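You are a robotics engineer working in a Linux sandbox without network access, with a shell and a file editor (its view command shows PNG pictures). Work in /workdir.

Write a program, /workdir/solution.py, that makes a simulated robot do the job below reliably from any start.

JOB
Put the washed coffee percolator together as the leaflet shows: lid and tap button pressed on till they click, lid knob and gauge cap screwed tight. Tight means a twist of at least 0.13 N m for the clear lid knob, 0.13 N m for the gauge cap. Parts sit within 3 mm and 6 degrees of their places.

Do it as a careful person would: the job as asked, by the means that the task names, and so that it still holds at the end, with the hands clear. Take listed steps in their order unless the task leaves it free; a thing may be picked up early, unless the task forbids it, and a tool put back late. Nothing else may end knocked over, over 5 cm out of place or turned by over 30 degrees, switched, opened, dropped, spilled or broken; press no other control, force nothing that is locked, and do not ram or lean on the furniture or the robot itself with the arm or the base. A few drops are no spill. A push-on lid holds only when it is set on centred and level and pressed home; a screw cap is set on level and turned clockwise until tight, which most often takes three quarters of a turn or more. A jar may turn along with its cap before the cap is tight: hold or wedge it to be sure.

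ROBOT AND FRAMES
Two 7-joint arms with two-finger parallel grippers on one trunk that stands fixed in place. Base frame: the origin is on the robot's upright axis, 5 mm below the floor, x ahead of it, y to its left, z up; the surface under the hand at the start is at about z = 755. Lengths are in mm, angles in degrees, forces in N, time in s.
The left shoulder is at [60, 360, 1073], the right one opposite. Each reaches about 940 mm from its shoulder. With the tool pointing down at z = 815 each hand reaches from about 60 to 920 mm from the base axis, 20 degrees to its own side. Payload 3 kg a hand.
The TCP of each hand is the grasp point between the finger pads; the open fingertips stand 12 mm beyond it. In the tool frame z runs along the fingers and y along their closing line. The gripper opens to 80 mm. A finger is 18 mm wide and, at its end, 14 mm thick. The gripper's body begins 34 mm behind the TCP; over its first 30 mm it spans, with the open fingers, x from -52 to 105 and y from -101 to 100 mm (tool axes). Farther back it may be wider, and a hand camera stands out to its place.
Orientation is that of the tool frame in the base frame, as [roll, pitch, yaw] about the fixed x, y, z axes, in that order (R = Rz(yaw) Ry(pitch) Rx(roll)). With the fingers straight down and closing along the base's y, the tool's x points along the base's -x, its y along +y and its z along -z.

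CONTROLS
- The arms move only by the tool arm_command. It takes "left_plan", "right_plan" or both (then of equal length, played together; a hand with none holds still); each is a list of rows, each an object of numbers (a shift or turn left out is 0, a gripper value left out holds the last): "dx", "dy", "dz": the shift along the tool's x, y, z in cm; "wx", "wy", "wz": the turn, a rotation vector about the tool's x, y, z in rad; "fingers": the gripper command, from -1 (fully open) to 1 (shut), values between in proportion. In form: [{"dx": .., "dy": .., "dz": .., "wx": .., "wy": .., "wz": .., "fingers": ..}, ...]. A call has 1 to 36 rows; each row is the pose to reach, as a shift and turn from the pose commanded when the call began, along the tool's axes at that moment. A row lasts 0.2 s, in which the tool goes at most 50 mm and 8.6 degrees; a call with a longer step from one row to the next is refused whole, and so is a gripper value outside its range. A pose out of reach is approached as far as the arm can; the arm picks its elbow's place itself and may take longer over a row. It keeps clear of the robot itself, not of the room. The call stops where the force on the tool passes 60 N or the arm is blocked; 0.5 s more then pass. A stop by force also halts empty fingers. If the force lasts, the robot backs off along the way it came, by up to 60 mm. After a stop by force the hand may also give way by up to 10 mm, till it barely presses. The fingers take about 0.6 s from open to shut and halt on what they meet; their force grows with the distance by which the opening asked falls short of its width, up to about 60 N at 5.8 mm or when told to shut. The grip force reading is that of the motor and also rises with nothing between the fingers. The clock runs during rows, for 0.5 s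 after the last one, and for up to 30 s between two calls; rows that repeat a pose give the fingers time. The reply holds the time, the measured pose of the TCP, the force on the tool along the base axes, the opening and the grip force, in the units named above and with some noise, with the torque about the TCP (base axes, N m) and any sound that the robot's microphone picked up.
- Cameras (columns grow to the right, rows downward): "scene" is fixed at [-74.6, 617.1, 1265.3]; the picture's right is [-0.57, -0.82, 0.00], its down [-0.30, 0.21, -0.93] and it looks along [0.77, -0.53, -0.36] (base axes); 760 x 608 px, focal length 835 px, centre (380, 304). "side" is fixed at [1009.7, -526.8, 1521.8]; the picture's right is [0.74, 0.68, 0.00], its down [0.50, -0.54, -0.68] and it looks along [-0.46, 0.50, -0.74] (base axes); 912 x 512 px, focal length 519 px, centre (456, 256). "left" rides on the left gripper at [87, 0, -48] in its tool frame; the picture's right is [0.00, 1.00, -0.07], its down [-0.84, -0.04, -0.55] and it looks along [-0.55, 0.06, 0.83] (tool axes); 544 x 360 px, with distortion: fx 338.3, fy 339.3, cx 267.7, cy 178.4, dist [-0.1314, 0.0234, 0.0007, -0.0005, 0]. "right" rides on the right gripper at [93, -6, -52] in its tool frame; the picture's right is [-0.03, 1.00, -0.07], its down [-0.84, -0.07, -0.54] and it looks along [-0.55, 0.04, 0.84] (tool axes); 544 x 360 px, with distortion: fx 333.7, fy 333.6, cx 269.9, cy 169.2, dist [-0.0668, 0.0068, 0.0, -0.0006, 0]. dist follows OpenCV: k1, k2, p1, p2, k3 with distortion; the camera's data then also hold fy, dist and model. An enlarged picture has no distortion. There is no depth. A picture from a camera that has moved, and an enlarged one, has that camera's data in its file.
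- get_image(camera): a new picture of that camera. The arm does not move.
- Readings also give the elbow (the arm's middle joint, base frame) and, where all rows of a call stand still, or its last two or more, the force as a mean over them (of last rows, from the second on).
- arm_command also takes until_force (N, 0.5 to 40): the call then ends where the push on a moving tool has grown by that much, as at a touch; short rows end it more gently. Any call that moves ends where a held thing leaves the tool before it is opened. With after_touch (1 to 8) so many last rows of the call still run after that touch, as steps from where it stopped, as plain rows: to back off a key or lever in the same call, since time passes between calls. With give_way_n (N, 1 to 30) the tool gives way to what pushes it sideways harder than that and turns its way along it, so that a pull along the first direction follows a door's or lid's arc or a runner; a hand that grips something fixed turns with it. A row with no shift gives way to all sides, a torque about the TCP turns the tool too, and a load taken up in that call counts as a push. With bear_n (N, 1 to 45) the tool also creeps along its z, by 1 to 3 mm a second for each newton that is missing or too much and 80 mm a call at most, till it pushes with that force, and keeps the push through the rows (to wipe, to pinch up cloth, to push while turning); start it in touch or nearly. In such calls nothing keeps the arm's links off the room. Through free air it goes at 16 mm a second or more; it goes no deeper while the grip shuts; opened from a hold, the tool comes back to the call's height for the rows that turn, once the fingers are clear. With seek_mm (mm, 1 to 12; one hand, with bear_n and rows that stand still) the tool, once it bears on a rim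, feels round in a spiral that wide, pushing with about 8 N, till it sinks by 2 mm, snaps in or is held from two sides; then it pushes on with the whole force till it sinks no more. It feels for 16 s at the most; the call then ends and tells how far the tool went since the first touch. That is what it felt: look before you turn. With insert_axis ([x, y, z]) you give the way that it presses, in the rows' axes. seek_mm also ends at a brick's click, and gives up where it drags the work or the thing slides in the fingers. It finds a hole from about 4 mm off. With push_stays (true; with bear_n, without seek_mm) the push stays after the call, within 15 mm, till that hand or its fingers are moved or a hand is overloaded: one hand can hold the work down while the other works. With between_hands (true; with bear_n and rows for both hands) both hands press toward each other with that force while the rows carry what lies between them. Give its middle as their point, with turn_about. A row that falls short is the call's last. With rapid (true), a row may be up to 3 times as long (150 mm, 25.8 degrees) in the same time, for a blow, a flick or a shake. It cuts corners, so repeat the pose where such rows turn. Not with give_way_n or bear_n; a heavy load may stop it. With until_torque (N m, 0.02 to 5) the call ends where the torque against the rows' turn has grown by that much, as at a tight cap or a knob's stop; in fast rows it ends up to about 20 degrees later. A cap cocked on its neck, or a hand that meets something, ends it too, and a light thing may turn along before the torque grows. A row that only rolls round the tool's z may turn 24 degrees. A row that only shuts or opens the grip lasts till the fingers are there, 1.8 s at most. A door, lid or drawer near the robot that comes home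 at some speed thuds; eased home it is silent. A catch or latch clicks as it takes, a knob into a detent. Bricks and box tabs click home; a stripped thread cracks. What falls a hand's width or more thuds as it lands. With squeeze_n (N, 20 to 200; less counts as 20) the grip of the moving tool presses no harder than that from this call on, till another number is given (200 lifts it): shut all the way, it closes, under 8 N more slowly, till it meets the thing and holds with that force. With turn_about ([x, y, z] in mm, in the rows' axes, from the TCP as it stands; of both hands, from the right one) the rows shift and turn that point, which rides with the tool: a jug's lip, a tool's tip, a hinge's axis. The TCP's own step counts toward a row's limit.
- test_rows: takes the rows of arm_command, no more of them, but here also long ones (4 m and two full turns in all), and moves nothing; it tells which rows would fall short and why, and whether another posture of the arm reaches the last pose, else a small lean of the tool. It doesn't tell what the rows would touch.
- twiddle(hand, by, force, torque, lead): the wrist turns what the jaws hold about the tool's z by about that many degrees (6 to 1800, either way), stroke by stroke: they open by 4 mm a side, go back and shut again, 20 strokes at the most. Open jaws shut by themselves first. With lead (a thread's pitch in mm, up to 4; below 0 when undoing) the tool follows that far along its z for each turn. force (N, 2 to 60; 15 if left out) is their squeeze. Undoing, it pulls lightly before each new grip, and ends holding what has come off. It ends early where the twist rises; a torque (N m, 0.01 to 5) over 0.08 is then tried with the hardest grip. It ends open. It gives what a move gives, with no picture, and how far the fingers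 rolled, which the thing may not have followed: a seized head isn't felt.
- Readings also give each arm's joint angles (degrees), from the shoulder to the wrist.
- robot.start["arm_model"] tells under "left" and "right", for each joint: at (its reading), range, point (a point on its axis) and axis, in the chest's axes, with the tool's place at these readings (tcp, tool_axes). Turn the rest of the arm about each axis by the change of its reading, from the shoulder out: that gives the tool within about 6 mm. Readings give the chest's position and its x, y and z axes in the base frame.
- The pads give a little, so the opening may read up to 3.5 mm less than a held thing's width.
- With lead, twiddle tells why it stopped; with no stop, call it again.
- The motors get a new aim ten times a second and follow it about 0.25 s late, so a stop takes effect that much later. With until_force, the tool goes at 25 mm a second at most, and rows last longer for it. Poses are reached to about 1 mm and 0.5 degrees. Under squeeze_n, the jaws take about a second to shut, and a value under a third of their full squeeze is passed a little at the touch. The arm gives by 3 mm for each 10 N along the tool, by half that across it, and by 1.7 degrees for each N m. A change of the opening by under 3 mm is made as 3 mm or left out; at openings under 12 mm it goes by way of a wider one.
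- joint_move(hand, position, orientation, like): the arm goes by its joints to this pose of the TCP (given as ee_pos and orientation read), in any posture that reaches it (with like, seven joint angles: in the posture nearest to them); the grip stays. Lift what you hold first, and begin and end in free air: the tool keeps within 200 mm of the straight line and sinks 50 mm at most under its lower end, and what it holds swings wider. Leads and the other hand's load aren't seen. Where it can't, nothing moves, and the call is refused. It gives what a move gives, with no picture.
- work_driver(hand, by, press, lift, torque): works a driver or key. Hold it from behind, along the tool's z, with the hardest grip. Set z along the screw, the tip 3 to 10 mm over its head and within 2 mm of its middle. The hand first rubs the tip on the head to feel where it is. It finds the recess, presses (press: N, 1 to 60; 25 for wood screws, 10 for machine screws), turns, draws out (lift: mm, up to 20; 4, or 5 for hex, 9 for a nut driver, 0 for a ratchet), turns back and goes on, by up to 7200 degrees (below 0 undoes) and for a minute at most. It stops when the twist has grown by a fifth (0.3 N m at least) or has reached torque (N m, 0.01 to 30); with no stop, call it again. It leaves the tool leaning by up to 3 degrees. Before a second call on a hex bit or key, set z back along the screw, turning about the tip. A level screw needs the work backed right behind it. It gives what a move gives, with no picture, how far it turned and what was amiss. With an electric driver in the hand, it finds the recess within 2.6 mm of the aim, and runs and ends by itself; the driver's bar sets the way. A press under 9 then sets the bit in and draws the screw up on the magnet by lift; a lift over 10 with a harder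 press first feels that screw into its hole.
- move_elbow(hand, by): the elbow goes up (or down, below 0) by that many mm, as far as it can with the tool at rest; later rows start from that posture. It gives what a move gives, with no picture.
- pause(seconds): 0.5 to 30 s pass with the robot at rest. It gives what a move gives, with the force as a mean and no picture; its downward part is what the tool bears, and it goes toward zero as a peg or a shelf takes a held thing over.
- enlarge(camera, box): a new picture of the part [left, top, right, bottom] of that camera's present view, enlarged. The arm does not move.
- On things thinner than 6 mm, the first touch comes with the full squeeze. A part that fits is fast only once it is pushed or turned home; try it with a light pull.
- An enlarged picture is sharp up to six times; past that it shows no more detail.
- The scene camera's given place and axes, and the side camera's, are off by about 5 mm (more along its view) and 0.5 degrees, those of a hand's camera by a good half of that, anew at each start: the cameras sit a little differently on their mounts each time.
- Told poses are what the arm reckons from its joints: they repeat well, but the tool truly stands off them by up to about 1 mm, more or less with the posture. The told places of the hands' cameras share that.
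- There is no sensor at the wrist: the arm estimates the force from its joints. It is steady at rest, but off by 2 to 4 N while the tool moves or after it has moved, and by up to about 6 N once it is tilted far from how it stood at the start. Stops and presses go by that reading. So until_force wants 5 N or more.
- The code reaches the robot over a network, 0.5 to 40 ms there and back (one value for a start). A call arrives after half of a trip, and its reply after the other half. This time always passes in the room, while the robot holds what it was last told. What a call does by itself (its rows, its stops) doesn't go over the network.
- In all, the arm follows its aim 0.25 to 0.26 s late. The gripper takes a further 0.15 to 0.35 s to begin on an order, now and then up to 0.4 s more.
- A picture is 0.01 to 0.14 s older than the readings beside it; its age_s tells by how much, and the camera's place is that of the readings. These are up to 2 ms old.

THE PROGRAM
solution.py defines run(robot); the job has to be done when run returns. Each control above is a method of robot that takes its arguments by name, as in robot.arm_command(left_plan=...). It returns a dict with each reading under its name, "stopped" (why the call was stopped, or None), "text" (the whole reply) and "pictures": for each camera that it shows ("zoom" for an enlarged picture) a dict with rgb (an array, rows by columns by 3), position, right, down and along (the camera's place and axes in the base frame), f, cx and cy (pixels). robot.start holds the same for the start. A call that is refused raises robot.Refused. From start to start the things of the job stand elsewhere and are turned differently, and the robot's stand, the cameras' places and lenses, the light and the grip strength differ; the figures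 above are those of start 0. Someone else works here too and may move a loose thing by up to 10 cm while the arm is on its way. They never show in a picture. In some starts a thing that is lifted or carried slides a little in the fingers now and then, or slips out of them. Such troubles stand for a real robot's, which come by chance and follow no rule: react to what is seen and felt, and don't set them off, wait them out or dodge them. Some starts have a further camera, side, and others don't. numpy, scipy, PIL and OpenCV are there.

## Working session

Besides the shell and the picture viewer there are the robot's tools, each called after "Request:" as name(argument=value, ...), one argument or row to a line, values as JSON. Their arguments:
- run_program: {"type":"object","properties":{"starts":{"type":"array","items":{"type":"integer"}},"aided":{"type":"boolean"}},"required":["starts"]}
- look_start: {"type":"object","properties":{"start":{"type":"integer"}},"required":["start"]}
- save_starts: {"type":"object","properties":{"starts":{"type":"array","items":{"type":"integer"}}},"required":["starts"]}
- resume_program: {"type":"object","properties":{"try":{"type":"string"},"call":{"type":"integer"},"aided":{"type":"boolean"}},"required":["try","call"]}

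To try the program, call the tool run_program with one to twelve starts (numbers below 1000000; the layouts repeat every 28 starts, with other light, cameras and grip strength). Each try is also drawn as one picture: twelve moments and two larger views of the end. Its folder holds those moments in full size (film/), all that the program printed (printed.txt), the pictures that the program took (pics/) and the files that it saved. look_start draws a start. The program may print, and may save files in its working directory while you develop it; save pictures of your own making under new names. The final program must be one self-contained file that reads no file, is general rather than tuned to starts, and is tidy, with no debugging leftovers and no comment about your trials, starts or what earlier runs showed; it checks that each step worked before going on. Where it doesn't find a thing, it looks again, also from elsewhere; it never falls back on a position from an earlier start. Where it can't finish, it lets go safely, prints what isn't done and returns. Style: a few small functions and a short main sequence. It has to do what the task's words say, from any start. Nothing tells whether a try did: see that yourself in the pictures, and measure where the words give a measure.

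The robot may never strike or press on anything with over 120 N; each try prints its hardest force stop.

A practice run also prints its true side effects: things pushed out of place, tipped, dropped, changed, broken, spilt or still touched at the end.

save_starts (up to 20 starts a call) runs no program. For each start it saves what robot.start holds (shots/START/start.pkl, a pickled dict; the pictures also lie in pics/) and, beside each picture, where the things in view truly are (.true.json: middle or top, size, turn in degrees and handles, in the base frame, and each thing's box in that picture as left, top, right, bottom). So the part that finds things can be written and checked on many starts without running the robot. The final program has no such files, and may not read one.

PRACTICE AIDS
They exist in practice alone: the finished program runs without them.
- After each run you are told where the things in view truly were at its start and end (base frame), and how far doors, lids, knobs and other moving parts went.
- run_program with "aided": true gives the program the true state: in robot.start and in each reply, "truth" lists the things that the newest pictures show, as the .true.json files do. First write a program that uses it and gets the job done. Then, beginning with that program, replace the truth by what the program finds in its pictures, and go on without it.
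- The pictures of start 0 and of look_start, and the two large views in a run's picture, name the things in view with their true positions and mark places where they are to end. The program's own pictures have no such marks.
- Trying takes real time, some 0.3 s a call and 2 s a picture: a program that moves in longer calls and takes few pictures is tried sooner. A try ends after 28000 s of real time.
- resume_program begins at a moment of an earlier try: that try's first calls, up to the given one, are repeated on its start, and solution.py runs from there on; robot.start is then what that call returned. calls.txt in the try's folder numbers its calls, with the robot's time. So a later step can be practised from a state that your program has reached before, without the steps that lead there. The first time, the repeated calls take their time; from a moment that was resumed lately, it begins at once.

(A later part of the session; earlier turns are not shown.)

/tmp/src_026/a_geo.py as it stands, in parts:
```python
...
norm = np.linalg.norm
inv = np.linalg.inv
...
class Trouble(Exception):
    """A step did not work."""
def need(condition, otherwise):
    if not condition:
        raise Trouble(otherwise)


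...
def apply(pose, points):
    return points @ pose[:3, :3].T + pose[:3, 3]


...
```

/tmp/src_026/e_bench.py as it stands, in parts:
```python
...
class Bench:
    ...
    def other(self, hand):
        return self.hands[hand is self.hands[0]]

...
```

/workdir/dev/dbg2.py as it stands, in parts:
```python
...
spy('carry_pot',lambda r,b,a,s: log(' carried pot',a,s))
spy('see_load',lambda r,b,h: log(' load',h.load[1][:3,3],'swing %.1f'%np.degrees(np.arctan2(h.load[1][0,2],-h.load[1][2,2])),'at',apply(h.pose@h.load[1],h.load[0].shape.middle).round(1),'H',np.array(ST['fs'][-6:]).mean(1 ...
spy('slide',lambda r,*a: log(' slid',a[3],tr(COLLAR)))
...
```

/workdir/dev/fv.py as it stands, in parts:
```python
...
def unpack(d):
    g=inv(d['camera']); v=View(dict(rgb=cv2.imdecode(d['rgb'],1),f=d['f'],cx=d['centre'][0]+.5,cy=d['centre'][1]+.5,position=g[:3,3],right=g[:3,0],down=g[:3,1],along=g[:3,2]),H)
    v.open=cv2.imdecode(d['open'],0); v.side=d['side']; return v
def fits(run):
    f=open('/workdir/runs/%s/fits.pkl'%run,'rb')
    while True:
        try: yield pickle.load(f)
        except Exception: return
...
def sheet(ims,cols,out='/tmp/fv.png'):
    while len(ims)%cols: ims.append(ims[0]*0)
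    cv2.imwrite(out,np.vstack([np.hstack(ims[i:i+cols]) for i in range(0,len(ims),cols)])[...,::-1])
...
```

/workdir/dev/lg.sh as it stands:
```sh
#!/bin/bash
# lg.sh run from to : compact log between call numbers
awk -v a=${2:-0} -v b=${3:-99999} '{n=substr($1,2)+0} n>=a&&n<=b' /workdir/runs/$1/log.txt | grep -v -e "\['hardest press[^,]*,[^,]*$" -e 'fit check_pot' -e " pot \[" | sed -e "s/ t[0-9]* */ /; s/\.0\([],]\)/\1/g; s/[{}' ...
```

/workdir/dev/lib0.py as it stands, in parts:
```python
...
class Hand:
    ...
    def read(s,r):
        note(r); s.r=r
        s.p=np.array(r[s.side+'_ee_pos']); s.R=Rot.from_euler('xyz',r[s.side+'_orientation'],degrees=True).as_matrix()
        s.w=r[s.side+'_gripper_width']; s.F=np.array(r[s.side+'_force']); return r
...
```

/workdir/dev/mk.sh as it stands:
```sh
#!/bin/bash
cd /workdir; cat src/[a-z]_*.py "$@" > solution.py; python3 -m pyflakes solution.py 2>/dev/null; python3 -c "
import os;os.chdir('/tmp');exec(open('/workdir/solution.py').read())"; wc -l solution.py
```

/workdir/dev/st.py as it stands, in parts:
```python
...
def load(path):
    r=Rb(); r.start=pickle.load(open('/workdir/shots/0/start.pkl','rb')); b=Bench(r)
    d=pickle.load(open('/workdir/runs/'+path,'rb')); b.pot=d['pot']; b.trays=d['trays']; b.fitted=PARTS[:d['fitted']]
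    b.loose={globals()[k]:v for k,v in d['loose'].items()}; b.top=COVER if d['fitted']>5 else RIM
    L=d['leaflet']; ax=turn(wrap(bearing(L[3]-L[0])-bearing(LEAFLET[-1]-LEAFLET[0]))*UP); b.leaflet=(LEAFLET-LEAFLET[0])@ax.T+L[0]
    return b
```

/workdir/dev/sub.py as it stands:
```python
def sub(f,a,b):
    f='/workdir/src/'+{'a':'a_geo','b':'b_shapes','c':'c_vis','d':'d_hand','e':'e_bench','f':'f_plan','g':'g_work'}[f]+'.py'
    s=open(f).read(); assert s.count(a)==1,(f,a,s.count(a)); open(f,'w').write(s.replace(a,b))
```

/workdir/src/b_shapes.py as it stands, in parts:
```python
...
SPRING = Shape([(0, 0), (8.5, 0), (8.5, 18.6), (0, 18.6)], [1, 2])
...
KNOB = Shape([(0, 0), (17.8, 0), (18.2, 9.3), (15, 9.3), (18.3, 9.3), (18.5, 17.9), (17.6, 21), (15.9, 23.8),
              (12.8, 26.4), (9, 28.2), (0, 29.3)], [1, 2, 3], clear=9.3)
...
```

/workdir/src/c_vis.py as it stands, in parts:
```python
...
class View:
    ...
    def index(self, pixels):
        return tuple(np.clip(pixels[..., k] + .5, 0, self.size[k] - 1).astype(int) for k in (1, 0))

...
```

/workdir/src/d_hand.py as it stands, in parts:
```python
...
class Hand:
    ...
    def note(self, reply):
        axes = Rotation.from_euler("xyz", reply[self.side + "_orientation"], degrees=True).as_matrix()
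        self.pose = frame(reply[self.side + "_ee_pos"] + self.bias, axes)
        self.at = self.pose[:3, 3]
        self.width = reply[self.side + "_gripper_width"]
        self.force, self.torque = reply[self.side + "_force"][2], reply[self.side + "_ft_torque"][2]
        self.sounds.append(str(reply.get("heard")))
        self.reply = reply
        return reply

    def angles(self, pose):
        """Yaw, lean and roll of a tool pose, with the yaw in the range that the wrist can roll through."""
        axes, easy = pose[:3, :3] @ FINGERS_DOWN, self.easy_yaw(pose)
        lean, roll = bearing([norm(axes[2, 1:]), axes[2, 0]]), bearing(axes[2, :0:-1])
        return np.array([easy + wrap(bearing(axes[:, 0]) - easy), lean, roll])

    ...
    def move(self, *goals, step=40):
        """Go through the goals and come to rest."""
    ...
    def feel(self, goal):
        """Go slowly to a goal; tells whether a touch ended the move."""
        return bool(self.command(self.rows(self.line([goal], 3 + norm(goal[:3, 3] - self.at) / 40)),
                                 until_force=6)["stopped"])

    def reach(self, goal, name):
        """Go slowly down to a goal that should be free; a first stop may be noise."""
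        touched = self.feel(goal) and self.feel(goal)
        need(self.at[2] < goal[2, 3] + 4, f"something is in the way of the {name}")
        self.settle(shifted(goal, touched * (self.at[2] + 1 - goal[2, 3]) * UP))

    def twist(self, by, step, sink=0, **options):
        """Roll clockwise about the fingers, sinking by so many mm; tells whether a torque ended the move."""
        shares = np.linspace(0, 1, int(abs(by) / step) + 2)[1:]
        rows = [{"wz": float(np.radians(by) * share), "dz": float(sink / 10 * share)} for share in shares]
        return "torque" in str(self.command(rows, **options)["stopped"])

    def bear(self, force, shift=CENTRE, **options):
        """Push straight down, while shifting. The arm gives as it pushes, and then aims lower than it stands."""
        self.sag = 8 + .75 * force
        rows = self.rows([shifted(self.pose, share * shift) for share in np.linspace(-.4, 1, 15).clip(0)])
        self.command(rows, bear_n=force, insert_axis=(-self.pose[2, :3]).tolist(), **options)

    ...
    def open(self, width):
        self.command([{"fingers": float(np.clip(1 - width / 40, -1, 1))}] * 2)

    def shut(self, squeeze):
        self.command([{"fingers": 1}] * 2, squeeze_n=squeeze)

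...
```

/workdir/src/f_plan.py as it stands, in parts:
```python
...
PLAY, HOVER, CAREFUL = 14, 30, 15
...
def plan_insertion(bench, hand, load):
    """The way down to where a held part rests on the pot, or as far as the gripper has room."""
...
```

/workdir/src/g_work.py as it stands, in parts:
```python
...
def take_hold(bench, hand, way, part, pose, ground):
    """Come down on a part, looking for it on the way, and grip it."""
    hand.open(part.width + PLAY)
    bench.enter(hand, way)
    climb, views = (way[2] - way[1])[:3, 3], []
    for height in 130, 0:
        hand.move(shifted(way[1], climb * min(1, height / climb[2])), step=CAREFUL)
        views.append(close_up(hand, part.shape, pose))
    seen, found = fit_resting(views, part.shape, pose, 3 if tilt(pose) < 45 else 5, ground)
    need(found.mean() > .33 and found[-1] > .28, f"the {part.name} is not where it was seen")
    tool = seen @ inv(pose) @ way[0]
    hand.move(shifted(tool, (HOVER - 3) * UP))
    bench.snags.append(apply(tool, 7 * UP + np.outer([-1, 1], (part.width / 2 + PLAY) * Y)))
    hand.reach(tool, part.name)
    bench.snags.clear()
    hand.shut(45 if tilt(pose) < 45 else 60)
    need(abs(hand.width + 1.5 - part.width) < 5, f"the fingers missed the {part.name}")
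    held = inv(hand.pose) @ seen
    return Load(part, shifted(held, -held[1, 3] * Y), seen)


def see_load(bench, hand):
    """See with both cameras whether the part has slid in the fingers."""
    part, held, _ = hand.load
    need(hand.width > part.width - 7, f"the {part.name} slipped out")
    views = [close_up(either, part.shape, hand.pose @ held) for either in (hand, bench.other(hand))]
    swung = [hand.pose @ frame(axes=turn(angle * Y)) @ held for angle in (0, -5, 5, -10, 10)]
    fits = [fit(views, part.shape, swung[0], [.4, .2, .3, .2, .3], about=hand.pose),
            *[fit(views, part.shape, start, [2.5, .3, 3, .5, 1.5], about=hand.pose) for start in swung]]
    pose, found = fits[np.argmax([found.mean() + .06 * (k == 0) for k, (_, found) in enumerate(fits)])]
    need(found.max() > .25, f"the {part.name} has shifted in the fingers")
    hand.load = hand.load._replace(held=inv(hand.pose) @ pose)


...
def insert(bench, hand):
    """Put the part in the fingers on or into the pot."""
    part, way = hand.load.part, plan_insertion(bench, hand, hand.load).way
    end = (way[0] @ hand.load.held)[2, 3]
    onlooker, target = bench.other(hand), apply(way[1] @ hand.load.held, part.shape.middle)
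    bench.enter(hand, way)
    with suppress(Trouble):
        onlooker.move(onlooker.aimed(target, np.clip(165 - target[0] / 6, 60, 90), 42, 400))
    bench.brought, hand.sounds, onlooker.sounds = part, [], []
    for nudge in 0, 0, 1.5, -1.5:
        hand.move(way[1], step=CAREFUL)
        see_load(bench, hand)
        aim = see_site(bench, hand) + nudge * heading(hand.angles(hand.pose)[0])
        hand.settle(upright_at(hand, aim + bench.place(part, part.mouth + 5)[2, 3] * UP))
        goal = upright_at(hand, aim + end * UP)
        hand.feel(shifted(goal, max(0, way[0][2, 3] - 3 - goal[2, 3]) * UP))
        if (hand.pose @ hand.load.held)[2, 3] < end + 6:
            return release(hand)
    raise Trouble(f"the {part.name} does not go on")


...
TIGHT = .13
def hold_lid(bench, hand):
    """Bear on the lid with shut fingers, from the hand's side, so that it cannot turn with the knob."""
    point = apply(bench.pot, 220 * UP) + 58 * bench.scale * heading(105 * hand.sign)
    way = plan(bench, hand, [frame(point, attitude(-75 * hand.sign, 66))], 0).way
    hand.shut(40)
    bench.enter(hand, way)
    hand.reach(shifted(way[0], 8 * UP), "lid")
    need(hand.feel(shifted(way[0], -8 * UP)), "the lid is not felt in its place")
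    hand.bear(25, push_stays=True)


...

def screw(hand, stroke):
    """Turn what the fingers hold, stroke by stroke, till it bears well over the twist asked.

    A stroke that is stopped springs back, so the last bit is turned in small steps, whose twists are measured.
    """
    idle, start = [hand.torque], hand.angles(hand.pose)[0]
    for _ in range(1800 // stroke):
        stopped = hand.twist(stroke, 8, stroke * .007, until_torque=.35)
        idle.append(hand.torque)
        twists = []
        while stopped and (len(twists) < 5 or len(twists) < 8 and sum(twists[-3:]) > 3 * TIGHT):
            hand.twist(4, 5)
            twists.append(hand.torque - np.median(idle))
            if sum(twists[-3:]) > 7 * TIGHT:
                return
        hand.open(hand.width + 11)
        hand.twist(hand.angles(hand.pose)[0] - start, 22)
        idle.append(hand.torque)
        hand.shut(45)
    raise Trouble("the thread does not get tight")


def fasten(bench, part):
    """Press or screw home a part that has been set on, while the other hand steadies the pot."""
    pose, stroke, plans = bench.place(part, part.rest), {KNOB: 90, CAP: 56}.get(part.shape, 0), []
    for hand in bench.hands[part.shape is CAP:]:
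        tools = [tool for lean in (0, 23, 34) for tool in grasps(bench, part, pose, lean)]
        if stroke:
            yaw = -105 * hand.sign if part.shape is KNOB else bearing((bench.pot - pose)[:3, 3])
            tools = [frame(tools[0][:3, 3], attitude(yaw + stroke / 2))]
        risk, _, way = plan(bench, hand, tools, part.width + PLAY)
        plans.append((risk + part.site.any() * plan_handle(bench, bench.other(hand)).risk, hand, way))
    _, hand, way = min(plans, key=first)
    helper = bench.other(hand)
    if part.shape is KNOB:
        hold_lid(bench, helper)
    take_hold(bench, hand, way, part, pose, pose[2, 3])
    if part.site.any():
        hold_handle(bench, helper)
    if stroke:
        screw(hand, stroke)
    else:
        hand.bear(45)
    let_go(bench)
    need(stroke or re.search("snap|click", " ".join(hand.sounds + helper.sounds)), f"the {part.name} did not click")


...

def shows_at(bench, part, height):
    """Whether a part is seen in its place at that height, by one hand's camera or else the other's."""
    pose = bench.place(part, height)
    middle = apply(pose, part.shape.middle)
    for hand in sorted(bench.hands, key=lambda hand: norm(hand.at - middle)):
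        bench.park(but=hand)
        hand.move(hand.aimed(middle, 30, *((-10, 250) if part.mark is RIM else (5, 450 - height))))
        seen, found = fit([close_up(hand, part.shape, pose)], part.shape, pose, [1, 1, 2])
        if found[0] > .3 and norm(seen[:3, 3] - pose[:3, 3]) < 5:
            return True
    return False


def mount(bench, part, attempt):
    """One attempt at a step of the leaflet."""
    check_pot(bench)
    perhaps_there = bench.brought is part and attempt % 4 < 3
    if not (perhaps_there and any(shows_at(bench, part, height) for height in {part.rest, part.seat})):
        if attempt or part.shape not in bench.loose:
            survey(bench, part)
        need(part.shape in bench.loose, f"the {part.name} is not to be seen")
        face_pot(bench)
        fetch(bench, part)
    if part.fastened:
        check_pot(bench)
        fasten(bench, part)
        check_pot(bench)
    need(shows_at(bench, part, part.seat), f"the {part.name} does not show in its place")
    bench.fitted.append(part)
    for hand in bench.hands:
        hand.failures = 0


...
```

View /tmp/fv.png

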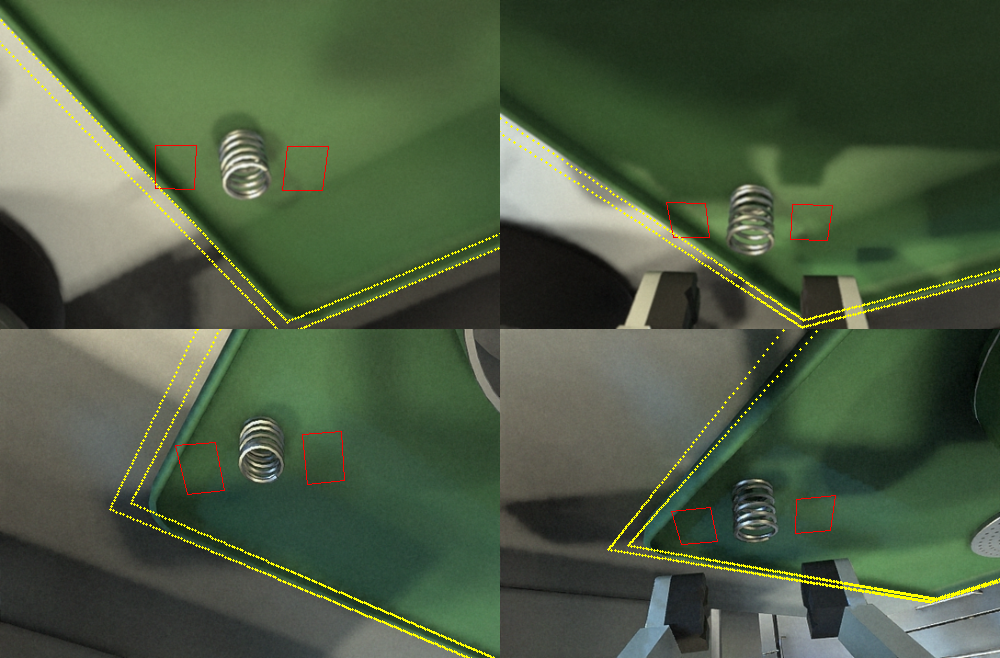

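```bash
cd /workdir && cat > /tmp/e.py <<'F'
import sys; sys.path.insert(0,'dev')
from sub import sub
sub('d','''    def reach(self, goal, name):
        """Go slowly down to a goal that should be free; a first stop may be noise."""
        touched = self.feel(goal) and self.feel(goal)
        need(self.at[2] < goal[2, 3] + 4,''','''    def reach(self, goal, name, slack=4):
        """Go slowly down to a goal that should be free, or to within slack of it; a first stop may be noise."""
        touched = self.feel(goal) and self.feel(goal)
        need(self.at[2] < goal[2, 3] + slack,''')
sub('g','''    hand.reach(tool, part.name)
''','''    hand.reach(tool, part.name, 9 if part.shape is SPRING else 4)
''')
sub('g','''    part, held, _ = hand.load
    need(hand.width > part.width - 7, f"the {part.name} slipped out")
''','''    part, held, _ = hand.load
''')
sub('g','''    part, way = hand.load.part, plan_insertion(bench, hand, hand.load).way
    end = (way[0] @ hand.load.held)[2, 3]
    onlooker, target = bench.other(hand), apply(way[1] @ hand.load.held, part.shape.middle)
''','''    gripped = hand.load
    part, way = gripped.part, plan_insertion(bench, hand, gripped).way
    end = (way[0] @ gripped.held)[2, 3]
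    onlooker, target = bench.other(hand), apply(way[1] @ gripped.held, part.shape.middle)
''')
sub('g','''    for nudge in 0, 0, 1.5, -1.5:
        hand.move(way[1], step=CAREFUL)
        see_load(bench, hand)
''','''    for by_sight, nudge in (True, 0), (False, 0), (True, 0), (True, 1.5), (True, -1.5):
        hand.move(way[1], step=CAREFUL)
        need(hand.width > part.width - 7, f"the {part.name} slipped out")
        hand.load = see_load(bench, hand) if by_sight else gripped
''')
sub('g','''    hand.load = hand.load._replace(held=inv(hand.pose) @ pose)
''','''    return hand.load._replace(held=inv(hand.pose) @ pose)
''')
sub('g','''[.4, .2, .3, .2, .3]''','''[.4, .2, .5, .2, .3]''')
sub('g','''    hand.bear(25, push_stays=True)''','''    hand.bear(30, push_stays=True)''')
s=open('src/g_work.py').read()
a=s.index('def screw('); b=s.index('def fasten(')
s=s[:a]+'''def resists(hand, idle):
    """Turn on in small steps; tells whether their twist rises well over the one asked."""
    twists = []
    while len(twists) < 5 or len(twists) < 8 and sum(twists[-3:]) > 3 * TIGHT:
        hand.twist(4, 5)
        twists.append(hand.torque - idle)
        if sum(twists[-3:]) > 7 * TIGHT:
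            return True
    return False


def screw(hand, stroke):
    """Turn what the fingers hold, stroke by stroke, till it is tight."""
    idle, start, width = [hand.torque], hand.yaw, hand.width
    for _ in range(2000 // stroke):
        stopped = hand.twist(hand.yaw - start + stroke, 8, stroke * .007, until_torque=.3)
        hand.open(width + 11)
        idle.append(hand.torque)
        hand.twist(hand.yaw - start, 22)
        idle.append(hand.torque)
        hand.shut(45)
        need(abs(hand.width - width) < 4, "the fingers lost their hold")
        if stopped and resists(hand, np.median(idle)):
            return
    raise Trouble("the thread does not get tight")


'''+s[b:]
open('src/g_work.py','w').write(s)
sub('d','''        self.at = self.pose[:3, 3]
''','''        self.at, self.yaw = self.pose[:3, 3], self.angles(self.pose)[0]
''')
sub('g','''def shows_at(bench, part, height):''','''def shows_at(bench, part, height, slack=5):''')
sub('g','''        if found[0] > .3 and norm(seen[:3, 3] - pose[:3, 3]) < 5:''','''        if found[0] > (.3 if part.shape is KNOB else .39) and norm(seen[:3, 3] - pose[:3, 3]) < slack:''')
sub('g','''    need(shows_at(bench, part, part.seat), f''','''    need(shows_at(bench, part, part.seat, min(3 + attempt, 5)), f''')
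F
python3 /tmp/e.py && sed -i "s/spy('see_load',lambda r,b,h: log(' load',h.load\[1\]\[:3,3\],'swing %.1f'%np.degrees(np.arctan2(h.load\[1\]\[0,2\],-h.load\[1\]\[2,2\])),'at',apply(h.pose@h.load\[1\],h.load\[0\].shape.middle)/spy('see_load',lambda r,b,h: log(' load',r[1][:3,3],'swing %.1f'%np.degrees(np.arctan2(r[1][0,2],-r[1][2,2])),'at',apply(h.pose@r[1],r[0].shape.middle)/" dev/dbg2.py && grep -c "r\[1\]\[:3,3\],'swing" dev/dbg2.py; grep -n "Tz" runs/033_start28/log.txt | grep -e torque -e squeeze | sed -n '8,24p' | cut -c1-150
```

```text
1
169:#372 t574    right {'squeeze_n': 45} [ 775.6 -224.7  784.7] yaw 15 F [0.2, 0.7, 7.3] Tz -0.08 w 37.4 
182:#401 t615    left {'squeeze_n': 45} [663.6  12.9 973.7] yaw -81 F [0.6, 0.4, 1.8] Tz -0.12 w 38.2 
197:#426 t656    right {'squeeze_n': 45} [ 641.2 -216.8  774.3] yaw 60 F [1.3, 0.0, 0.6] Tz -0.07 w 34.6 
207:#446 t684    right {'squeeze_n': 40} [ 535.5 -215.  1205.9] yaw 55 F [0.4, -0.6, -0.1] Tz -0.01 w 0.0 
214:#463 t715    left {'squeeze_n': 45} [664.1  14.2 993. ] yaw -60 F [1.9, 1.0, 3.8] Tz -0.14 w 34.2 
215:#464 t718    left {'until_torque': 0.35} [664.7  13.7 992.4] yaw -150 F [5.1, -0.7, 1.0] Tz -0.12 w 34.2 
216:#467 t722    left {'squeeze_n': 45} [664.   14.  991.8] yaw -60 F [1.2, 1.2, 0.7] Tz -0.07 w 34.2 
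217:#468 t725    left {'until_torque': 0.35} [664.4  13.5 991.4] yaw -150 F [4.3, -1.3, 1.0] Tz -0.18 w 34.2 
218:#471 t730    left {'squeeze_n': 45} [664.1  13.5 991.5] yaw -60 F [0.5, -0.2, 2.9] Tz -0.17 w 34.2 
219:#472 t734    left {'until_torque': 0.35} [664.8  13.3 991.1] yaw -150 F [4.3, 0.9, 2.0] Tz -0.15 w 34.2 
220:#475 t739    left {'squeeze_n': 45} [664.   14.1 990.4] yaw -60 F [1.2, 1.6, 0.9] Tz -0.22 w 34.2 
221:#476 t743    left {'until_torque': 0.35} [664.6  13.6 990.2] yaw -150 F [3.7, -0.1, 0.1] Tz 0.01 w 34.2 
222:#479 t748    left {'squeeze_n': 45} [663.9  13.9 990.6] yaw -60 F [0.1, 1.7, 1.8] Tz 0.04 w 34.2 
223:#480 t751    left {'until_torque': 0.35} [664.7  13.4 989.9] yaw -151 F [4.8, -1.0, 4.4] Tz -0.04 w 34.2 
224:#483 t756    left {'squeeze_n': 45} [663.7  14.2 989.5] yaw -60 F [1.5, -1.2, 0.7] Tz 0.03 w 34.2 
225:#484 t759    left {'until_torque': 0.35} [664.2  13.6 988.9] yaw -150 F [5.0, 0.1, -0.2] Tz 0.03 w 34.2 
226:#487 t764    left {'squeeze_n': 45} [664.   13.8 988.9] yaw -60 F [2.0, -0.2, 1.7] Tz -0.08 w 34.2 
```

```bash
cd /workdir && dev/mk.sh dev/dbg2.py
```

```text
1406 solution.py
```

Request:
run_program(
  starts=[3,4,5,7,9,14],
  aided=true,
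)

```text
start 3: the program ran to its end; ended at 606 s after 398 calls; force stops 1, the hardest at 77 N; side effects: perk right tray was pushed out of place; picture: runs/037_start3/film.png
truly, at the start (base frame, mm): coffee percolator middle [705.0, -68.0, 854.0], turned -88.0 degrees; pump stem middle [637.0, 228.0, 836.0], turned -31.0 degrees; basket spring middle [791.0, 66.0, 765.0], turned 166.0 degrees; brass collar middle [585.0, 247.0, 760.0], turned 151.0 degrees; coffee basket middle [727.0, 124.0, 776.0], turned 75.0 degrees; spreader plate middle [813.0, 249.0, 765.0], turned 142.0 degrees; gauge tube middle [603.0, -378.0, 821.0], turned 97.0 degrees; percolator lid middle [749.0, -278.0, 771.0], turned 32.0 degrees; clear lid knob middle [622.0, -220.0, 769.0], turned -65.0 degrees; gauge cap middle [561.0, -351.0, 768.0], turned -94.0 degrees; tap button middle [576.0, -248.0, 766.0], turned -47.0 degrees; green parts tray middle [691.0, -309.0, 762.0], turned -91.0 degrees
truly, at the end (base frame, mm): coffee percolator middle [727.0, -249.0, 854.0], turned -75.0 degrees; pump stem middle [750.0, -242.0, 875.0], turned 0.0 degrees; basket spring middle [750.0, -241.0, 874.0], turned -155.0 degrees; brass collar middle [750.0, -241.0, 888.0], turned -59.0 degrees; coffee basket middle [750.0, -242.0, 915.0], turned 154.0 degrees; spreader plate middle [831.0, 120.0, 766.0], turned 42.0 degrees; gauge tube middle [563.0, -458.0, 821.0], turned 80.0 degrees; percolator lid middle [733.0, -404.0, 771.0], turned 16.0 degrees; clear lid knob middle [656.0, -327.0, 769.0], turned -81.0 degrees; gauge cap middle [531.0, -420.0, 768.0], turned -111.0 degrees; tap button middle [569.0, -327.0, 766.0], turned -49.0 degrees; coffee percolator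 leaflet middle [977.0, -98.0, 1036.0], turned -93.0 degrees
truly, parts that move: mash mill crank turns from 0 (shut) to 360 (open) degrees: -0 at the start, -0 to -0 on the way, -0 at the end; cheese grater crank turns from 0 (shut) to 360 (open) degrees: -0 at the start, -0 to -0 on the way, -0 at the end; citrus press lever turns from 0 (shut) to 80 (open) degrees: -0 at the start, -0 to -0 on the way, -0 at the end
Trouble: the left hand fell short
Trouble: stopped in row 16 (right hand): the held thing left the tool; the commanded pose is now the measured one
Trouble: stopped in row 10 (right hand): the held thing left the tool; the commanded pose is now the measured one
Trouble: the spreader plate cannot be reached safely
Trouble: the spreader plate cannot be reached safely
too many attempts
t 606.3 calls 398 cpu 144

start 4: the program ran to its end; ended at 1059 s after 646 calls; force stops 0; side effects: none; picture: runs/037_start4/film.png
truly, at the start (base frame, mm): coffee percolator middle [472.0, -65.0, 856.0], turned -90.0 degrees; pump stem middle [667.0, -329.0, 837.0], turned -154.0 degrees; basket spring middle [460.0, -243.0, 768.0], turned 110.0 degrees; brass collar middle [552.0, -381.0, 763.0], turned -80.0 degrees; coffee basket middle [550.0, -255.0, 779.0], turned 178.0 degrees; spreader plate middle [459.0, -350.0, 767.0], turned 130.0 degrees; gauge tube middle [634.0, 277.0, 823.0], turned -27.0 degrees; percolator lid middle [456.0, 229.0, 774.0], turned -135.0 degrees; clear lid knob middle [589.0, 159.0, 772.0], turned 123.0 degrees; gauge cap middle [669.0, 194.0, 771.0], turned 62.0 degrees; tap button middle [638.0, 140.0, 769.0], turned -109.0 degrees; coffee percolator leaflet middle [761.0, -59.0, 1040.0], turned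 -95.0 degrees; green parts tray middle [551.0, 216.0, 765.0], turned 72.0 degrees; green parts tray middle [544.0, -328.0, 760.0], turned 79.0 degrees; mash mill crank middle [951.0, 13.0, 1068.0], turned to -0.0 degrees (shut 0.0, open 360.0); cheese bowl middle [917.0, -464.0, 912.0], turned -131.0 degrees
truly, at the end (base frame, mm): coffee percolator middle [487.0, -77.0, 856.0], turned -105.0 degrees; basket spring middle [512.0, -83.0, 875.0], turned -13.0 degrees; brass collar middle [512.0, -83.0, 890.0], turned -106.0 degrees; coffee basket middle [512.0, -82.0, 916.0], turned -101.0 degrees; spreader plate middle [510.0, -82.0, 945.0], turned 34.0 degrees; gauge tube middle [426.0, -128.0, 878.0], turned -82.0 degrees; percolator lid middle [512.0, -83.0, 968.0], turned -107.0 degrees; clear lid knob middle [512.0, -83.0, 991.0], turned 13.0 degrees; gauge cap middle [427.0, -128.0, 935.0], turned -94.0 degrees; tap button middle [404.0, -55.0, 837.0], turned -128.0 degrees
truly, parts that move: mash mill crank turns from 0 (shut) to 360 (open) degrees: -0 at the start, -0 to -0 on the way, -0 at the end; citrus press lever turns from 0 (shut) to 80 (open) degrees: -0 at the start, -0 to -0 on the way, -0 at the end
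The percolator is put together.
t 1059.2 calls 646 cpu 88

start 5: the program ran to its end; ended at 1229 s after 747 calls; force stops 0; side effects: perk left tray hangs over the edge; picture: runs/037_start5/film.png
truly, at the start (base frame, mm): coffee percolator middle [583.0, 11.0, 848.0], turned -99.0 degrees; pump stem middle [648.0, 380.0, 829.0], turned 163.0 degrees; basket spring middle [528.0, 219.0, 759.0], turned -141.0 degrees; brass collar middle [511.0, 395.0, 754.0], turned 54.0 degrees; coffee basket middle [621.0, 286.0, 771.0], turned 130.0 degrees; spreader plate middle [739.0, 304.0, 758.0], turned -56.0 degrees; gauge tube middle [502.0, -347.0, 815.0], turned 131.0 degrees; percolator lid middle [645.0, -267.0, 766.0], turned 11.0 degrees; clear lid knob middle [508.0, -217.0, 764.0], turned -140.0 degrees; gauge cap middle [448.0, -329.0, 763.0], turned -108.0 degrees; tap button middle [443.0, -214.0, 760.0], turned 140.0 degrees; green parts tray middle [576.0, -291.0, 757.0], turned -93.0 degrees; coffee percolator leaflet middle [846.0, -5.0, 1031.0], turned -93.0 degrees; green parts tray middle [635.0, 295.0, 752.0], turned -99.0 degrees; cheese bowl middle [991.0, -439.0, 904.0], turned -165.0 degrees; cheese grater crank middle [1022.0, -294.0, 1053.0], turned to -0.0 degrees (shut 0.0, open 360.0)
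truly, at the end (base frame, mm): coffee percolator middle [570.0, 234.0, 848.0], turned -101.0 degrees; pump stem middle [595.0, 228.0, 869.0], turned 109.0 degrees; basket spring middle [594.0, 228.0, 868.0], turned -159.0 degrees; brass collar middle [595.0, 228.0, 882.0], turned 5.0 degrees; coffee basket middle [595.0, 229.0, 908.0], turned 142.0 degrees; spreader plate middle [594.0, 229.0, 938.0], turned -29.0 degrees; gauge tube middle [847.0, -255.0, 750.0], turned -151.0 degrees; percolator lid middle [595.0, 229.0, 960.0], turned 97.0 degrees; clear lid knob middle [595.0, 229.0, 983.0], turned 89.0 degrees; gauge cap middle [461.0, -325.0, 763.0], turned -43.0 degrees; tap button middle [575.0, -481.0, 762.0], turned 137.0 degrees
truly, parts that move: cheese grater crank turns from 0 (shut) to 360 (open) degrees: -0 at the start, -0 to -0 on the way, -0 at the end; mash mill crank turns from 0 (shut) to 360 (open) degrees: -0 at the start, -0 to -0 on the way, -0 at the end; citrus press lever turns from 0 (shut) to 80 (open) degrees: -0 at the start, -0 to -0 on the way, -0 at the end
Trouble: the place for the basket spring does not show
Trouble: the gauge tube is not where it was seen
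Trouble: the lid knob is not where it was seen
Trouble: the gauge tube is not where it was seen
Trouble: the fingers missed the gauge tube
Trouble: the gauge tube is not where it was seen
Trouble: the gauge tube is not where it was seen
Trouble: the fingers missed the gauge tube
too many attempts
t 1228.7 calls 747 cpu 466

start 7: the program ran to its end; ended at 1144 s after 696 calls; force stops 0; side effects: none; picture: runs/037_start7/film.png
truly, at the start (base frame, mm): coffee percolator middle [591.0, -7.0, 852.0], turned -102.0 degrees; pump stem middle [577.0, -189.0, 833.0], turned 59.0 degrees; basket spring middle [519.0, -393.0, 763.0], turned -96.0 degrees; brass collar middle [763.0, -354.0, 758.0], turned -64.0 degrees; coffee basket middle [587.0, -315.0, 774.0], turned 75.0 degrees; spreader plate middle [701.0, -210.0, 762.0], turned -85.0 degrees; gauge tube middle [545.0, 175.0, 819.0], turned 71.0 degrees; percolator lid middle [687.0, 282.0, 769.0], turned 0.0 degrees; clear lid knob middle [540.0, 321.0, 767.0], turned 104.0 degrees; gauge cap middle [512.0, 173.0, 767.0], turned 39.0 degrees; tap button middle [476.0, 260.0, 764.0], turned -146.0 degrees; green parts tray middle [616.0, 238.0, 760.0], turned -85.0 degrees; green parts tray middle [613.0, -271.0, 755.0], turned -85.0 degrees; coffee percolator leaflet middle [841.0, -24.0, 1035.0], turned -94.0 degrees
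truly, at the end (base frame, mm): coffee percolator middle [588.0, -16.0, 852.0], turned -85.0 degrees; pump stem middle [612.0, -13.0, 873.0], turned 77.0 degrees; basket spring middle [611.0, -13.0, 872.0], turned -82.0 degrees; brass collar middle [612.0, -13.0, 887.0], turned -51.0 degrees; coffee basket middle [612.0, -13.0, 913.0], turned 106.0 degrees; spreader plate middle [612.0, -13.0, 943.0], turned -5.0 degrees; gauge tube middle [547.0, -85.0, 874.0], turned 61.0 degrees; percolator lid middle [613.0, -14.0, 965.0], turned -43.0 degrees; clear lid knob middle [613.0, -14.0, 989.0], turned -31.0 degrees; gauge cap middle [547.0, -85.0, 932.0], turned -4.0 degrees; tap button middle [501.0, -22.0, 833.0], turned 28.0 degrees; green parts tray middle [616.0, 238.0, 760.0], turned -85.0 degrees
truly, parts that move: mash mill crank turns from 0 (shut) to 360 (open) degrees: -0 at the start, -0 to -0 on the way, -0 at the end; cheese grater crank turns from 0 (shut) to 360 (open) degrees: -0 at the start, -0 to -0 on the way, -0 at the end; citrus press lever turns from 0 (shut) to 80 (open) degrees: -0 at the start, -0 to -0 on the way, -0 at the end
Trouble: something is in the way of the brass collar
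The percolator is put together.
t 1143.8 calls 696 cpu 121

start 9: the program ran to its end; ended at 1404 s after 846 calls; force stops 0; side effects: none; picture: runs/037_start9/film.png
truly, at the start (base frame, mm): coffee percolator middle [574.0, 142.0, 845.0], turned -103.0 degrees; pump stem middle [670.0, -207.0, 826.0], turned -50.0 degrees; basket spring middle [752.0, -26.0, 756.0], turned -142.0 degrees; brass collar middle [764.0, -207.0, 751.0], turned -33.0 degrees; coffee basket middle [670.0, -90.0, 767.0], turned 155.0 degrees; spreader plate middle [553.0, -107.0, 755.0], turned -155.0 degrees; gauge tube middle [685.0, 456.0, 811.0], turned 12.0 degrees; percolator lid middle [537.0, 385.0, 762.0], turned -167.0 degrees; clear lid knob middle [673.0, 341.0, 760.0], turned -26.0 degrees; gauge cap middle [716.0, 472.0, 759.0], turned 171.0 degrees; tap button middle [741.0, 388.0, 757.0], turned 102.0 degrees; green parts tray middle [628.0, 404.0, 753.0], turned 101.0 degrees; coffee percolator leaflet middle [865.0, 150.0, 1027.0], turned -88.0 degrees
truly, at the end (base frame, mm): coffee percolator middle [591.0, 130.0, 845.0], turned -86.0 degrees; pump stem middle [615.0, 132.0, 865.0], turned -31.0 degrees; basket spring middle [614.0, 132.0, 864.0], turned 49.0 degrees; brass collar middle [614.0, 132.0, 879.0], turned -42.0 degrees; coffee basket middle [614.0, 132.0, 905.0], turned 133.0 degrees; spreader plate middle [614.0, 133.0, 935.0], turned -73.0 degrees; gauge tube middle [550.0, 61.0, 866.0], turned -62.0 degrees; percolator lid middle [616.0, 132.0, 957.0], turned -135.0 degrees; clear lid knob middle [616.0, 132.0, 981.0], turned -121.0 degrees; gauge cap middle [549.0, 61.0, 924.0], turned -157.0 degrees; tap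 button middle [504.0, 124.0, 825.0], turned -158.0 degrees
truly, parts that move: mash mill crank turns from 0 (shut) to 360 (open) degrees: -0 at the start, -0 to -0 on the way, -0 at the end; cheese grater crank turns from 0 (shut) to 360 (open) degrees: -0 at the start, -0 to -0 on the way, -0 at the end
Trouble: stopped in row 9 (right hand): the arm was blocked (forearm on something outside); the commanded pose is now the measured one
Trouble: stopped in row 10 (right hand): the arm was blocked (forearm on something outside); the commanded pose is now the measured one
Trouble: stopped in row 12 (right hand): the arm was blocked; the commanded pose is now the measured one
Trouble: the basket spring is not where it was seen
Trouble: the lid knob is not where it was seen
The percolator is put together.
t 1404.2 calls 846 cpu 402

start 14: the program ran to its end; ended at 966 s after 623 calls; force stops 0; side effects: none; picture: runs/037_start14/film.png
truly, at the start (base frame, mm): coffee percolator middle [645.0, 46.0, 847.0], turned -80.0 degrees; pump stem middle [672.0, 401.0, 828.0], turned -52.0 degrees; basket spring middle [740.0, 202.0, 751.0], turned 146.0 degrees; brass collar middle [555.0, 430.0, 751.0], turned 179.0 degrees; coffee basket middle [624.0, 299.0, 768.0], turned -171.0 degrees; spreader plate middle [760.0, 398.0, 755.0], turned -10.0 degrees; gauge tube middle [557.0, -287.0, 813.0], turned -105.0 degrees; percolator lid middle [678.0, -191.0, 763.0], turned -130.0 degrees; clear lid knob middle [568.0, -110.0, 761.0], turned -178.0 degrees; gauge cap middle [496.0, -248.0, 760.0], turned 176.0 degrees; tap button middle [483.0, -136.0, 758.0], turned -129.0 degrees; green parts tray middle [693.0, 341.0, 748.0], turned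 -87.0 degrees; coffee percolator leaflet middle [894.0, 47.0, 1028.0], turned -95.0 degrees; green parts tray middle [628.0, -201.0, 754.0], turned -87.0 degrees
truly, at the end (base frame, mm): coffee percolator middle [648.0, 48.0, 847.0], turned -90.0 degrees; pump stem middle [673.0, 47.0, 868.0], turned -85.0 degrees; basket spring middle [673.0, 47.0, 867.0], turned 98.0 degrees; brass collar middle [672.0, 47.0, 882.0], turned 164.0 degrees; coffee basket middle [673.0, 48.0, 908.0], turned 163.0 degrees; spreader plate middle [672.0, 48.0, 939.0], turned -40.0 degrees; gauge tube middle [601.0, -20.0, 869.0], turned -95.0 degrees; percolator lid middle [673.0, 48.0, 962.0], turned -101.0 degrees; clear lid knob middle [673.0, 48.0, 985.0], turned 154.0 degrees; gauge cap middle [601.0, -19.0, 928.0], turned 81.0 degrees; tap button middle [560.0, 48.0, 827.0], turned 62.0 degrees
truly, parts that move: mash mill crank turns from 0 (shut) to 360 (open) degrees: -0 at the start, -0 to -0 on the way, -0 at the end; cheese grater crank turns from 0 (shut) to 360 (open) degrees: -0 at the start, -0 to -0 on the way, -0 at the end
The percolator is put together.
t 965.8 calls 623 cpu 83
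```

```bash
cd /workdir; grep -e '==' -e TROUBLE -e carried -e remedies -e ' pot \[' runs/037_start3/log.txt | cut -c1-210 | sed -n '1,40p'; echo; grep -e '==' -e TROUBLE -e carried -e remedies -e ' pot \[' runs/037_start5/log.txt | cut -c1-200 | sed -n '1,14p'
```

```text
#30 t41 == pump stem 
#32 t41  pot [730.9  -67.56 749.96] S 0.999 face -178.0 true [730.37 -67.11] 750.0 -178.0
#84 t134 == basket spring 
#87 t137  pot [731.08 -68.24 749.96] S 0.999 face -178.0 true [730.37 -67.11] 750.0 -178.0
#117 t184 == brass collar 
#120 t187  pot [730.76 -67.67 749.96] S 0.999 face -178.0 true [730.37 -67.11] 750.0 -178.0
#150 t236 == coffee basket 
#153 t238  pot [730.75 -67.51 749.96] S 0.999 face -178.0 true [730.37 -67.11] 750.0 -178.0
#183 t283 == spreader plate 
#186 t286  pot [730.92 -67.8  749.96] S 0.999 face -178.0 true [730.37 -67.11] 750.0 -178.0
#204 t318 !! TROUBLE the left hand fell short @ ['fetch', 'insert', 'move'] true [726.0, -63.0, 986.0] tilt 71 z[917.0, 1054.0] yaw -139.0
#209 t326 == spreader plate again
#219 t338  pot [ 798.29 -160.37  749.59] S 0.999 face -159.5 true [ 797.7 -159.9] 750.0 -159.0
#267 t416 !! TROUBLE stopped in row 16 (right hand): the held thing left the tool; the commanded pose is now the measured one @ ['fetch', 'insert', 'enter', 'move'] true [843.0, -43.0, 950.0] tilt 57 z[887.0, 1
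#273 t430 == spreader plate again
#283 t443  pot [ 753.35 -244.51  748.55] S 0.999 face -166.5 true [ 751.52 -242.43] 750.0 -165.0
#331 t519 !! TROUBLE stopped in row 10 (right hand): the held thing left the tool; the commanded pose is now the measured one @ ['fetch', 'insert', 'enter', 'move'] true [831.0, 118.0, 766.0] tilt 5 z[750.0, 78
#334 t527 == spreader plate again
#336 t527  pot [ 752.23 -243.21  748.55] S 0.999 face -166.0 true [ 751.52 -242.43] 750.0 -165.0
#362 t544  remedies []
#362 t544 !! TROUBLE the spreader plate cannot be reached safely @ ['fetch', 'pick', 'need'] true [831.0, 120.0, 766.0] tilt 5 z[750.0, 781.0] yaw 42.0
#363 t561 == spreader plate again
#365 t561  pot [ 752.3  -242.37  748.55] S 0.999 face -166.0 true [ 751.52 -242.43] 750.0 -165.0
#397 t588  remedies []
#397 t588 !! TROUBLE the spreader plate cannot be reached safely @ ['fetch', 'pick', 'need'] true [831.0, 120.0, 766.0] tilt 5 z[750.0, 781.0] yaw 42.0

#30 t40 == pump stem 
#32 t40  pot [607.27   7.54 744.4 ] S 0.990 face 170.5 true [607.83   7.07] 745.0 171.0
#74 t118  pot [608.31   8.86 744.4 ] S 0.990 face -173.5 true [608.95   9.06] 745.0 -173.0
#74 t118  carried pot 17.5 [0. 0. 0.]
#103 t168 == basket spring 
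#106 t170  pot [608.17   8.69 744.4 ] S 0.990 face -173.5 true [608.95   9.06] 745.0 -173.0
#106 t170  remedies [('41.4', 'move_', 'lid'), ('41.8', 'move_', 'd knob'), ('2.9', 'move_', 'e tube'), ('42.1', 'move_', 'ge cap'), ('41.9', 'move_', 'button'), ('43.1', 'g', array([67., 67.])), ('43
#142 t248 !! TROUBLE the place for the basket spring does not show @ ['fetch', 'insert', 'see_site'] true [532.0, 352.0, 759.0] tilt 0 z[750.0, 769.0] yaw -148.0
#148 t262 == basket spring again
#158 t272  pot [592.08 232.68 743.57] S 0.990 face -176.0 true [593.08 232.75] 745.0 -176.0
#190 t301  remedies [('55.5', 'move_', 'collar'), ('53.6', 'move_', 'basket'), ('5.2', 'move_', 'e tube')]
#196 t339 !! TROUBLE the gauge tube is not where it was seen @ ['fetch', 'move_aside', 'pick', 'take_hold', 'need'] true [532.0, 352.0, 759.0] tilt 0 z[750.0, 769.0] yaw -148.0
#200 t346 == basket spring again
#202 t346  pot [592.33 232.81 743.57] S 0.990 face -176.0 true [593.08 232.75] 745.0 -176.0
```

View /workdir/runs/037_start3/film.png

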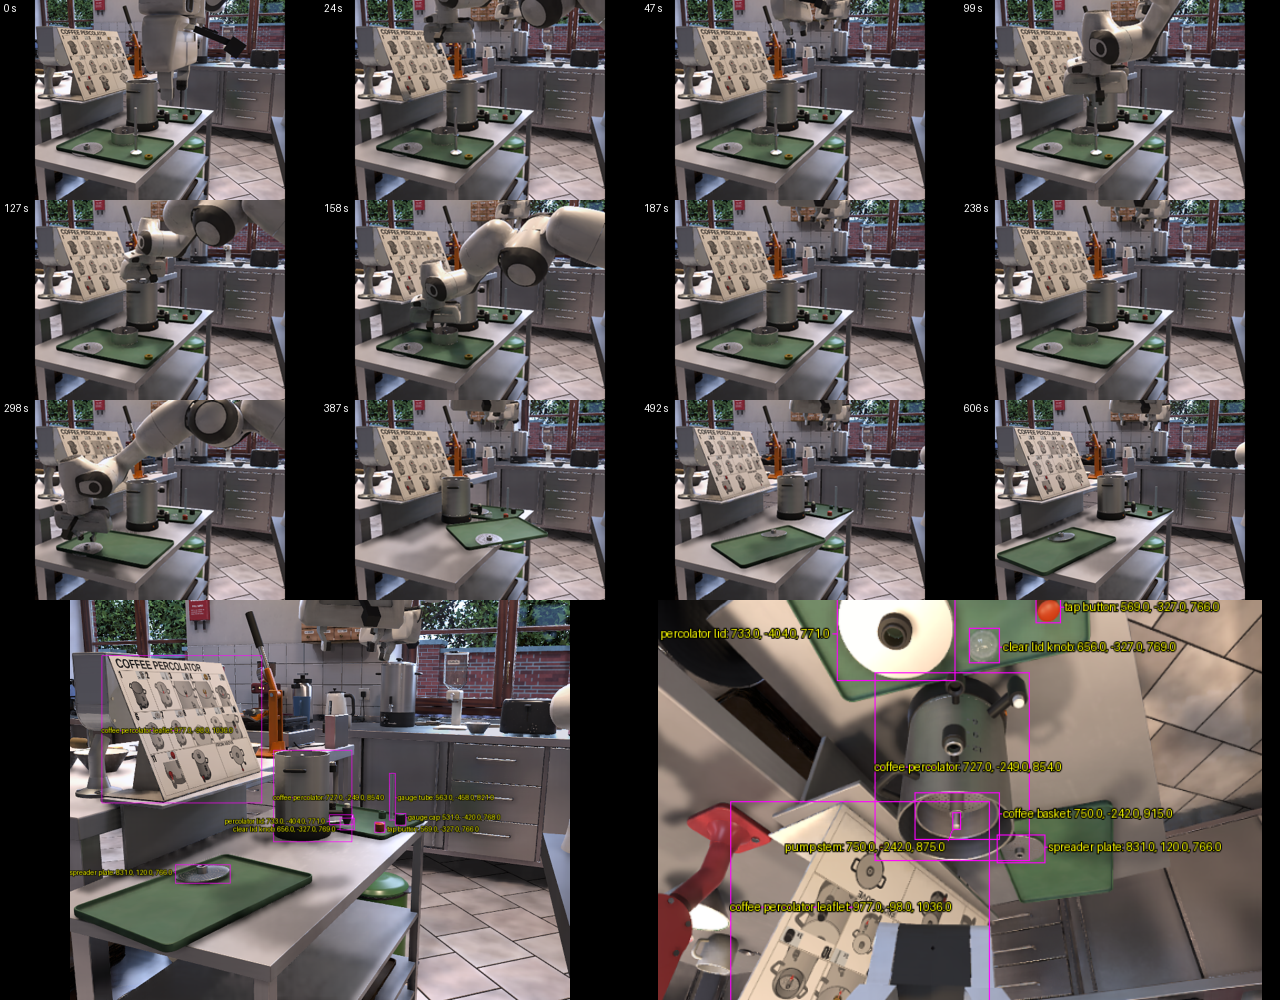

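```bash
cd /workdir && W=220 dev/lg.sh 037_start3 186 204; grep 'take_hold SPREADER' runs/033_start18/log.txt | head -1 | cut -c1-60;  grep 'take_hold COLLAR' runs/033_start8/log.txt | head -1 | cut -c1-60; cat > /tmp/x.py <<'F'
import sys; sys.path.insert(0,'/workdir/dev')
from fv import *
ims=[]
for run,s in (('037_start3','SPREADER'),('033_start18','SPREADER'),('033_start8','COLLAR')):
    for k,who,sn,vs,pose,fr,ab,p,f in fits(run):
        if sn==s and who=='take_hold':
            for d in vs:
                v=unpack(d); ims.append(cv2.resize(v.rgb,(600,400)))
            break
sheet(ims,2)
F
OMP_NUM_THREADS=1 python3 /tmp/x.py; cat dev/res.py; ls dev
```

```text
#186 plan_pick left risk 0.41 [813.92 248.24 773.83] [-89.89 13.08 -0.54] up [-54. 0. 247.]
#192 fit take_hold SPREADER [0.78 0.66] d [-0.66 -0.34 0.09] at [813.2 247.2 765.7] tilt 5.0 true [813 248 766] tilt 5 z[750 781]
#192 fit take_hold SPREADER [0.47 0.39] d [-0.56 0.64 0.85] at [813.2 247.4 764.2] tilt 0.0 true [813 248 766] tilt 5 z[750 781]
#194 left force: 6 [813.2 248.2 773.5] yaw -90 F [0.9 -0.7 2.7] Tz -0.12 w 34.8 
#198 left squeeze_n: 45 [812.8 248.3 774.2] yaw -90 F [-0.4 0.3 4] Tz -0.06 w 20.4 
#199 lifted F [-1.1 -0.9 -3.1] [0.1 -0.28 -0.12]
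#200 plan_insertion left risk 0.28 [730.67 -67.71 949.86] [-43.58 7.83 0.34] up [0. 10. 71.]
#204 !! TROUBLE the left hand fell short @ [fetch insert move] true [726 -63 986] tilt 71 z[917 1054]
#210 t318  fit take_hold SPREADER [0.45 0.66] d [-0.49  1.38
#130 t206  fit take_hold COLLAR [0.68 0.66] d [-0.44  1.2  -

# ---------------- resume support
def rebuild(robot,state):
    r=robot.pause(seconds=.5)
    pics={s:robot.get_image(camera=s)['pictures'][s] for s in('left','right')}
    robot.start=dict(r,pictures=pics,arm_model={'left':{'point':[[60,360,0]]},'right':{'point':[[60,-360,0]]}})
    robot.start.setdefault('chest position',[0,0,1073])
    b=Bench(robot); d=pickle.loads(state); b.pot=d['pot']; b.trays=d['trays']; b.fitted=PARTS[:d['fitted']]; b.surveys=d['surveys']
    b.loose={globals()[k]:v for k,v in d['loose'].items()}; b.top=COVER if d['fitted']>5 else RIM
    L=d['leaflet']; ax=turn(wrap(bearing(L[3]-L[0])-bearing(LEAFLET[-1]-LEAFLET[0]))*UP); b.leaflet=(LEAFLET-LEAFLET[0])@ax.T+L[0]
    for h,(m,bias) in zip(b.hands,d['hands']): h.mount,h.bias=m,bias; h.note(h.reply)
    return b
cal.pkl
cal0.py
dbg.py
dbg2.py
e1.py
e2.py
e3.py
e4.py
e5.py
e6.py
e7.py
e8.py
e9.py
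fv.py
gv.py
leaf.py
lg.sh
lib0.py
m.png
m0.png
m1.png
mk.sh
mont.py
mount24.pkl
off.py
plan0.py
prof.py
prof2.py
res.py
rs.sh
sa.py
src_v0
st.py
state11.py
sub.py
t1.py
t10.py
t11.py
t12.py
t13.py
t2.py
t3.py
t4.py
t5.py
t6.py
t7.py
t8.py
t9.py
tab.py
truth.py
vis0.py
```

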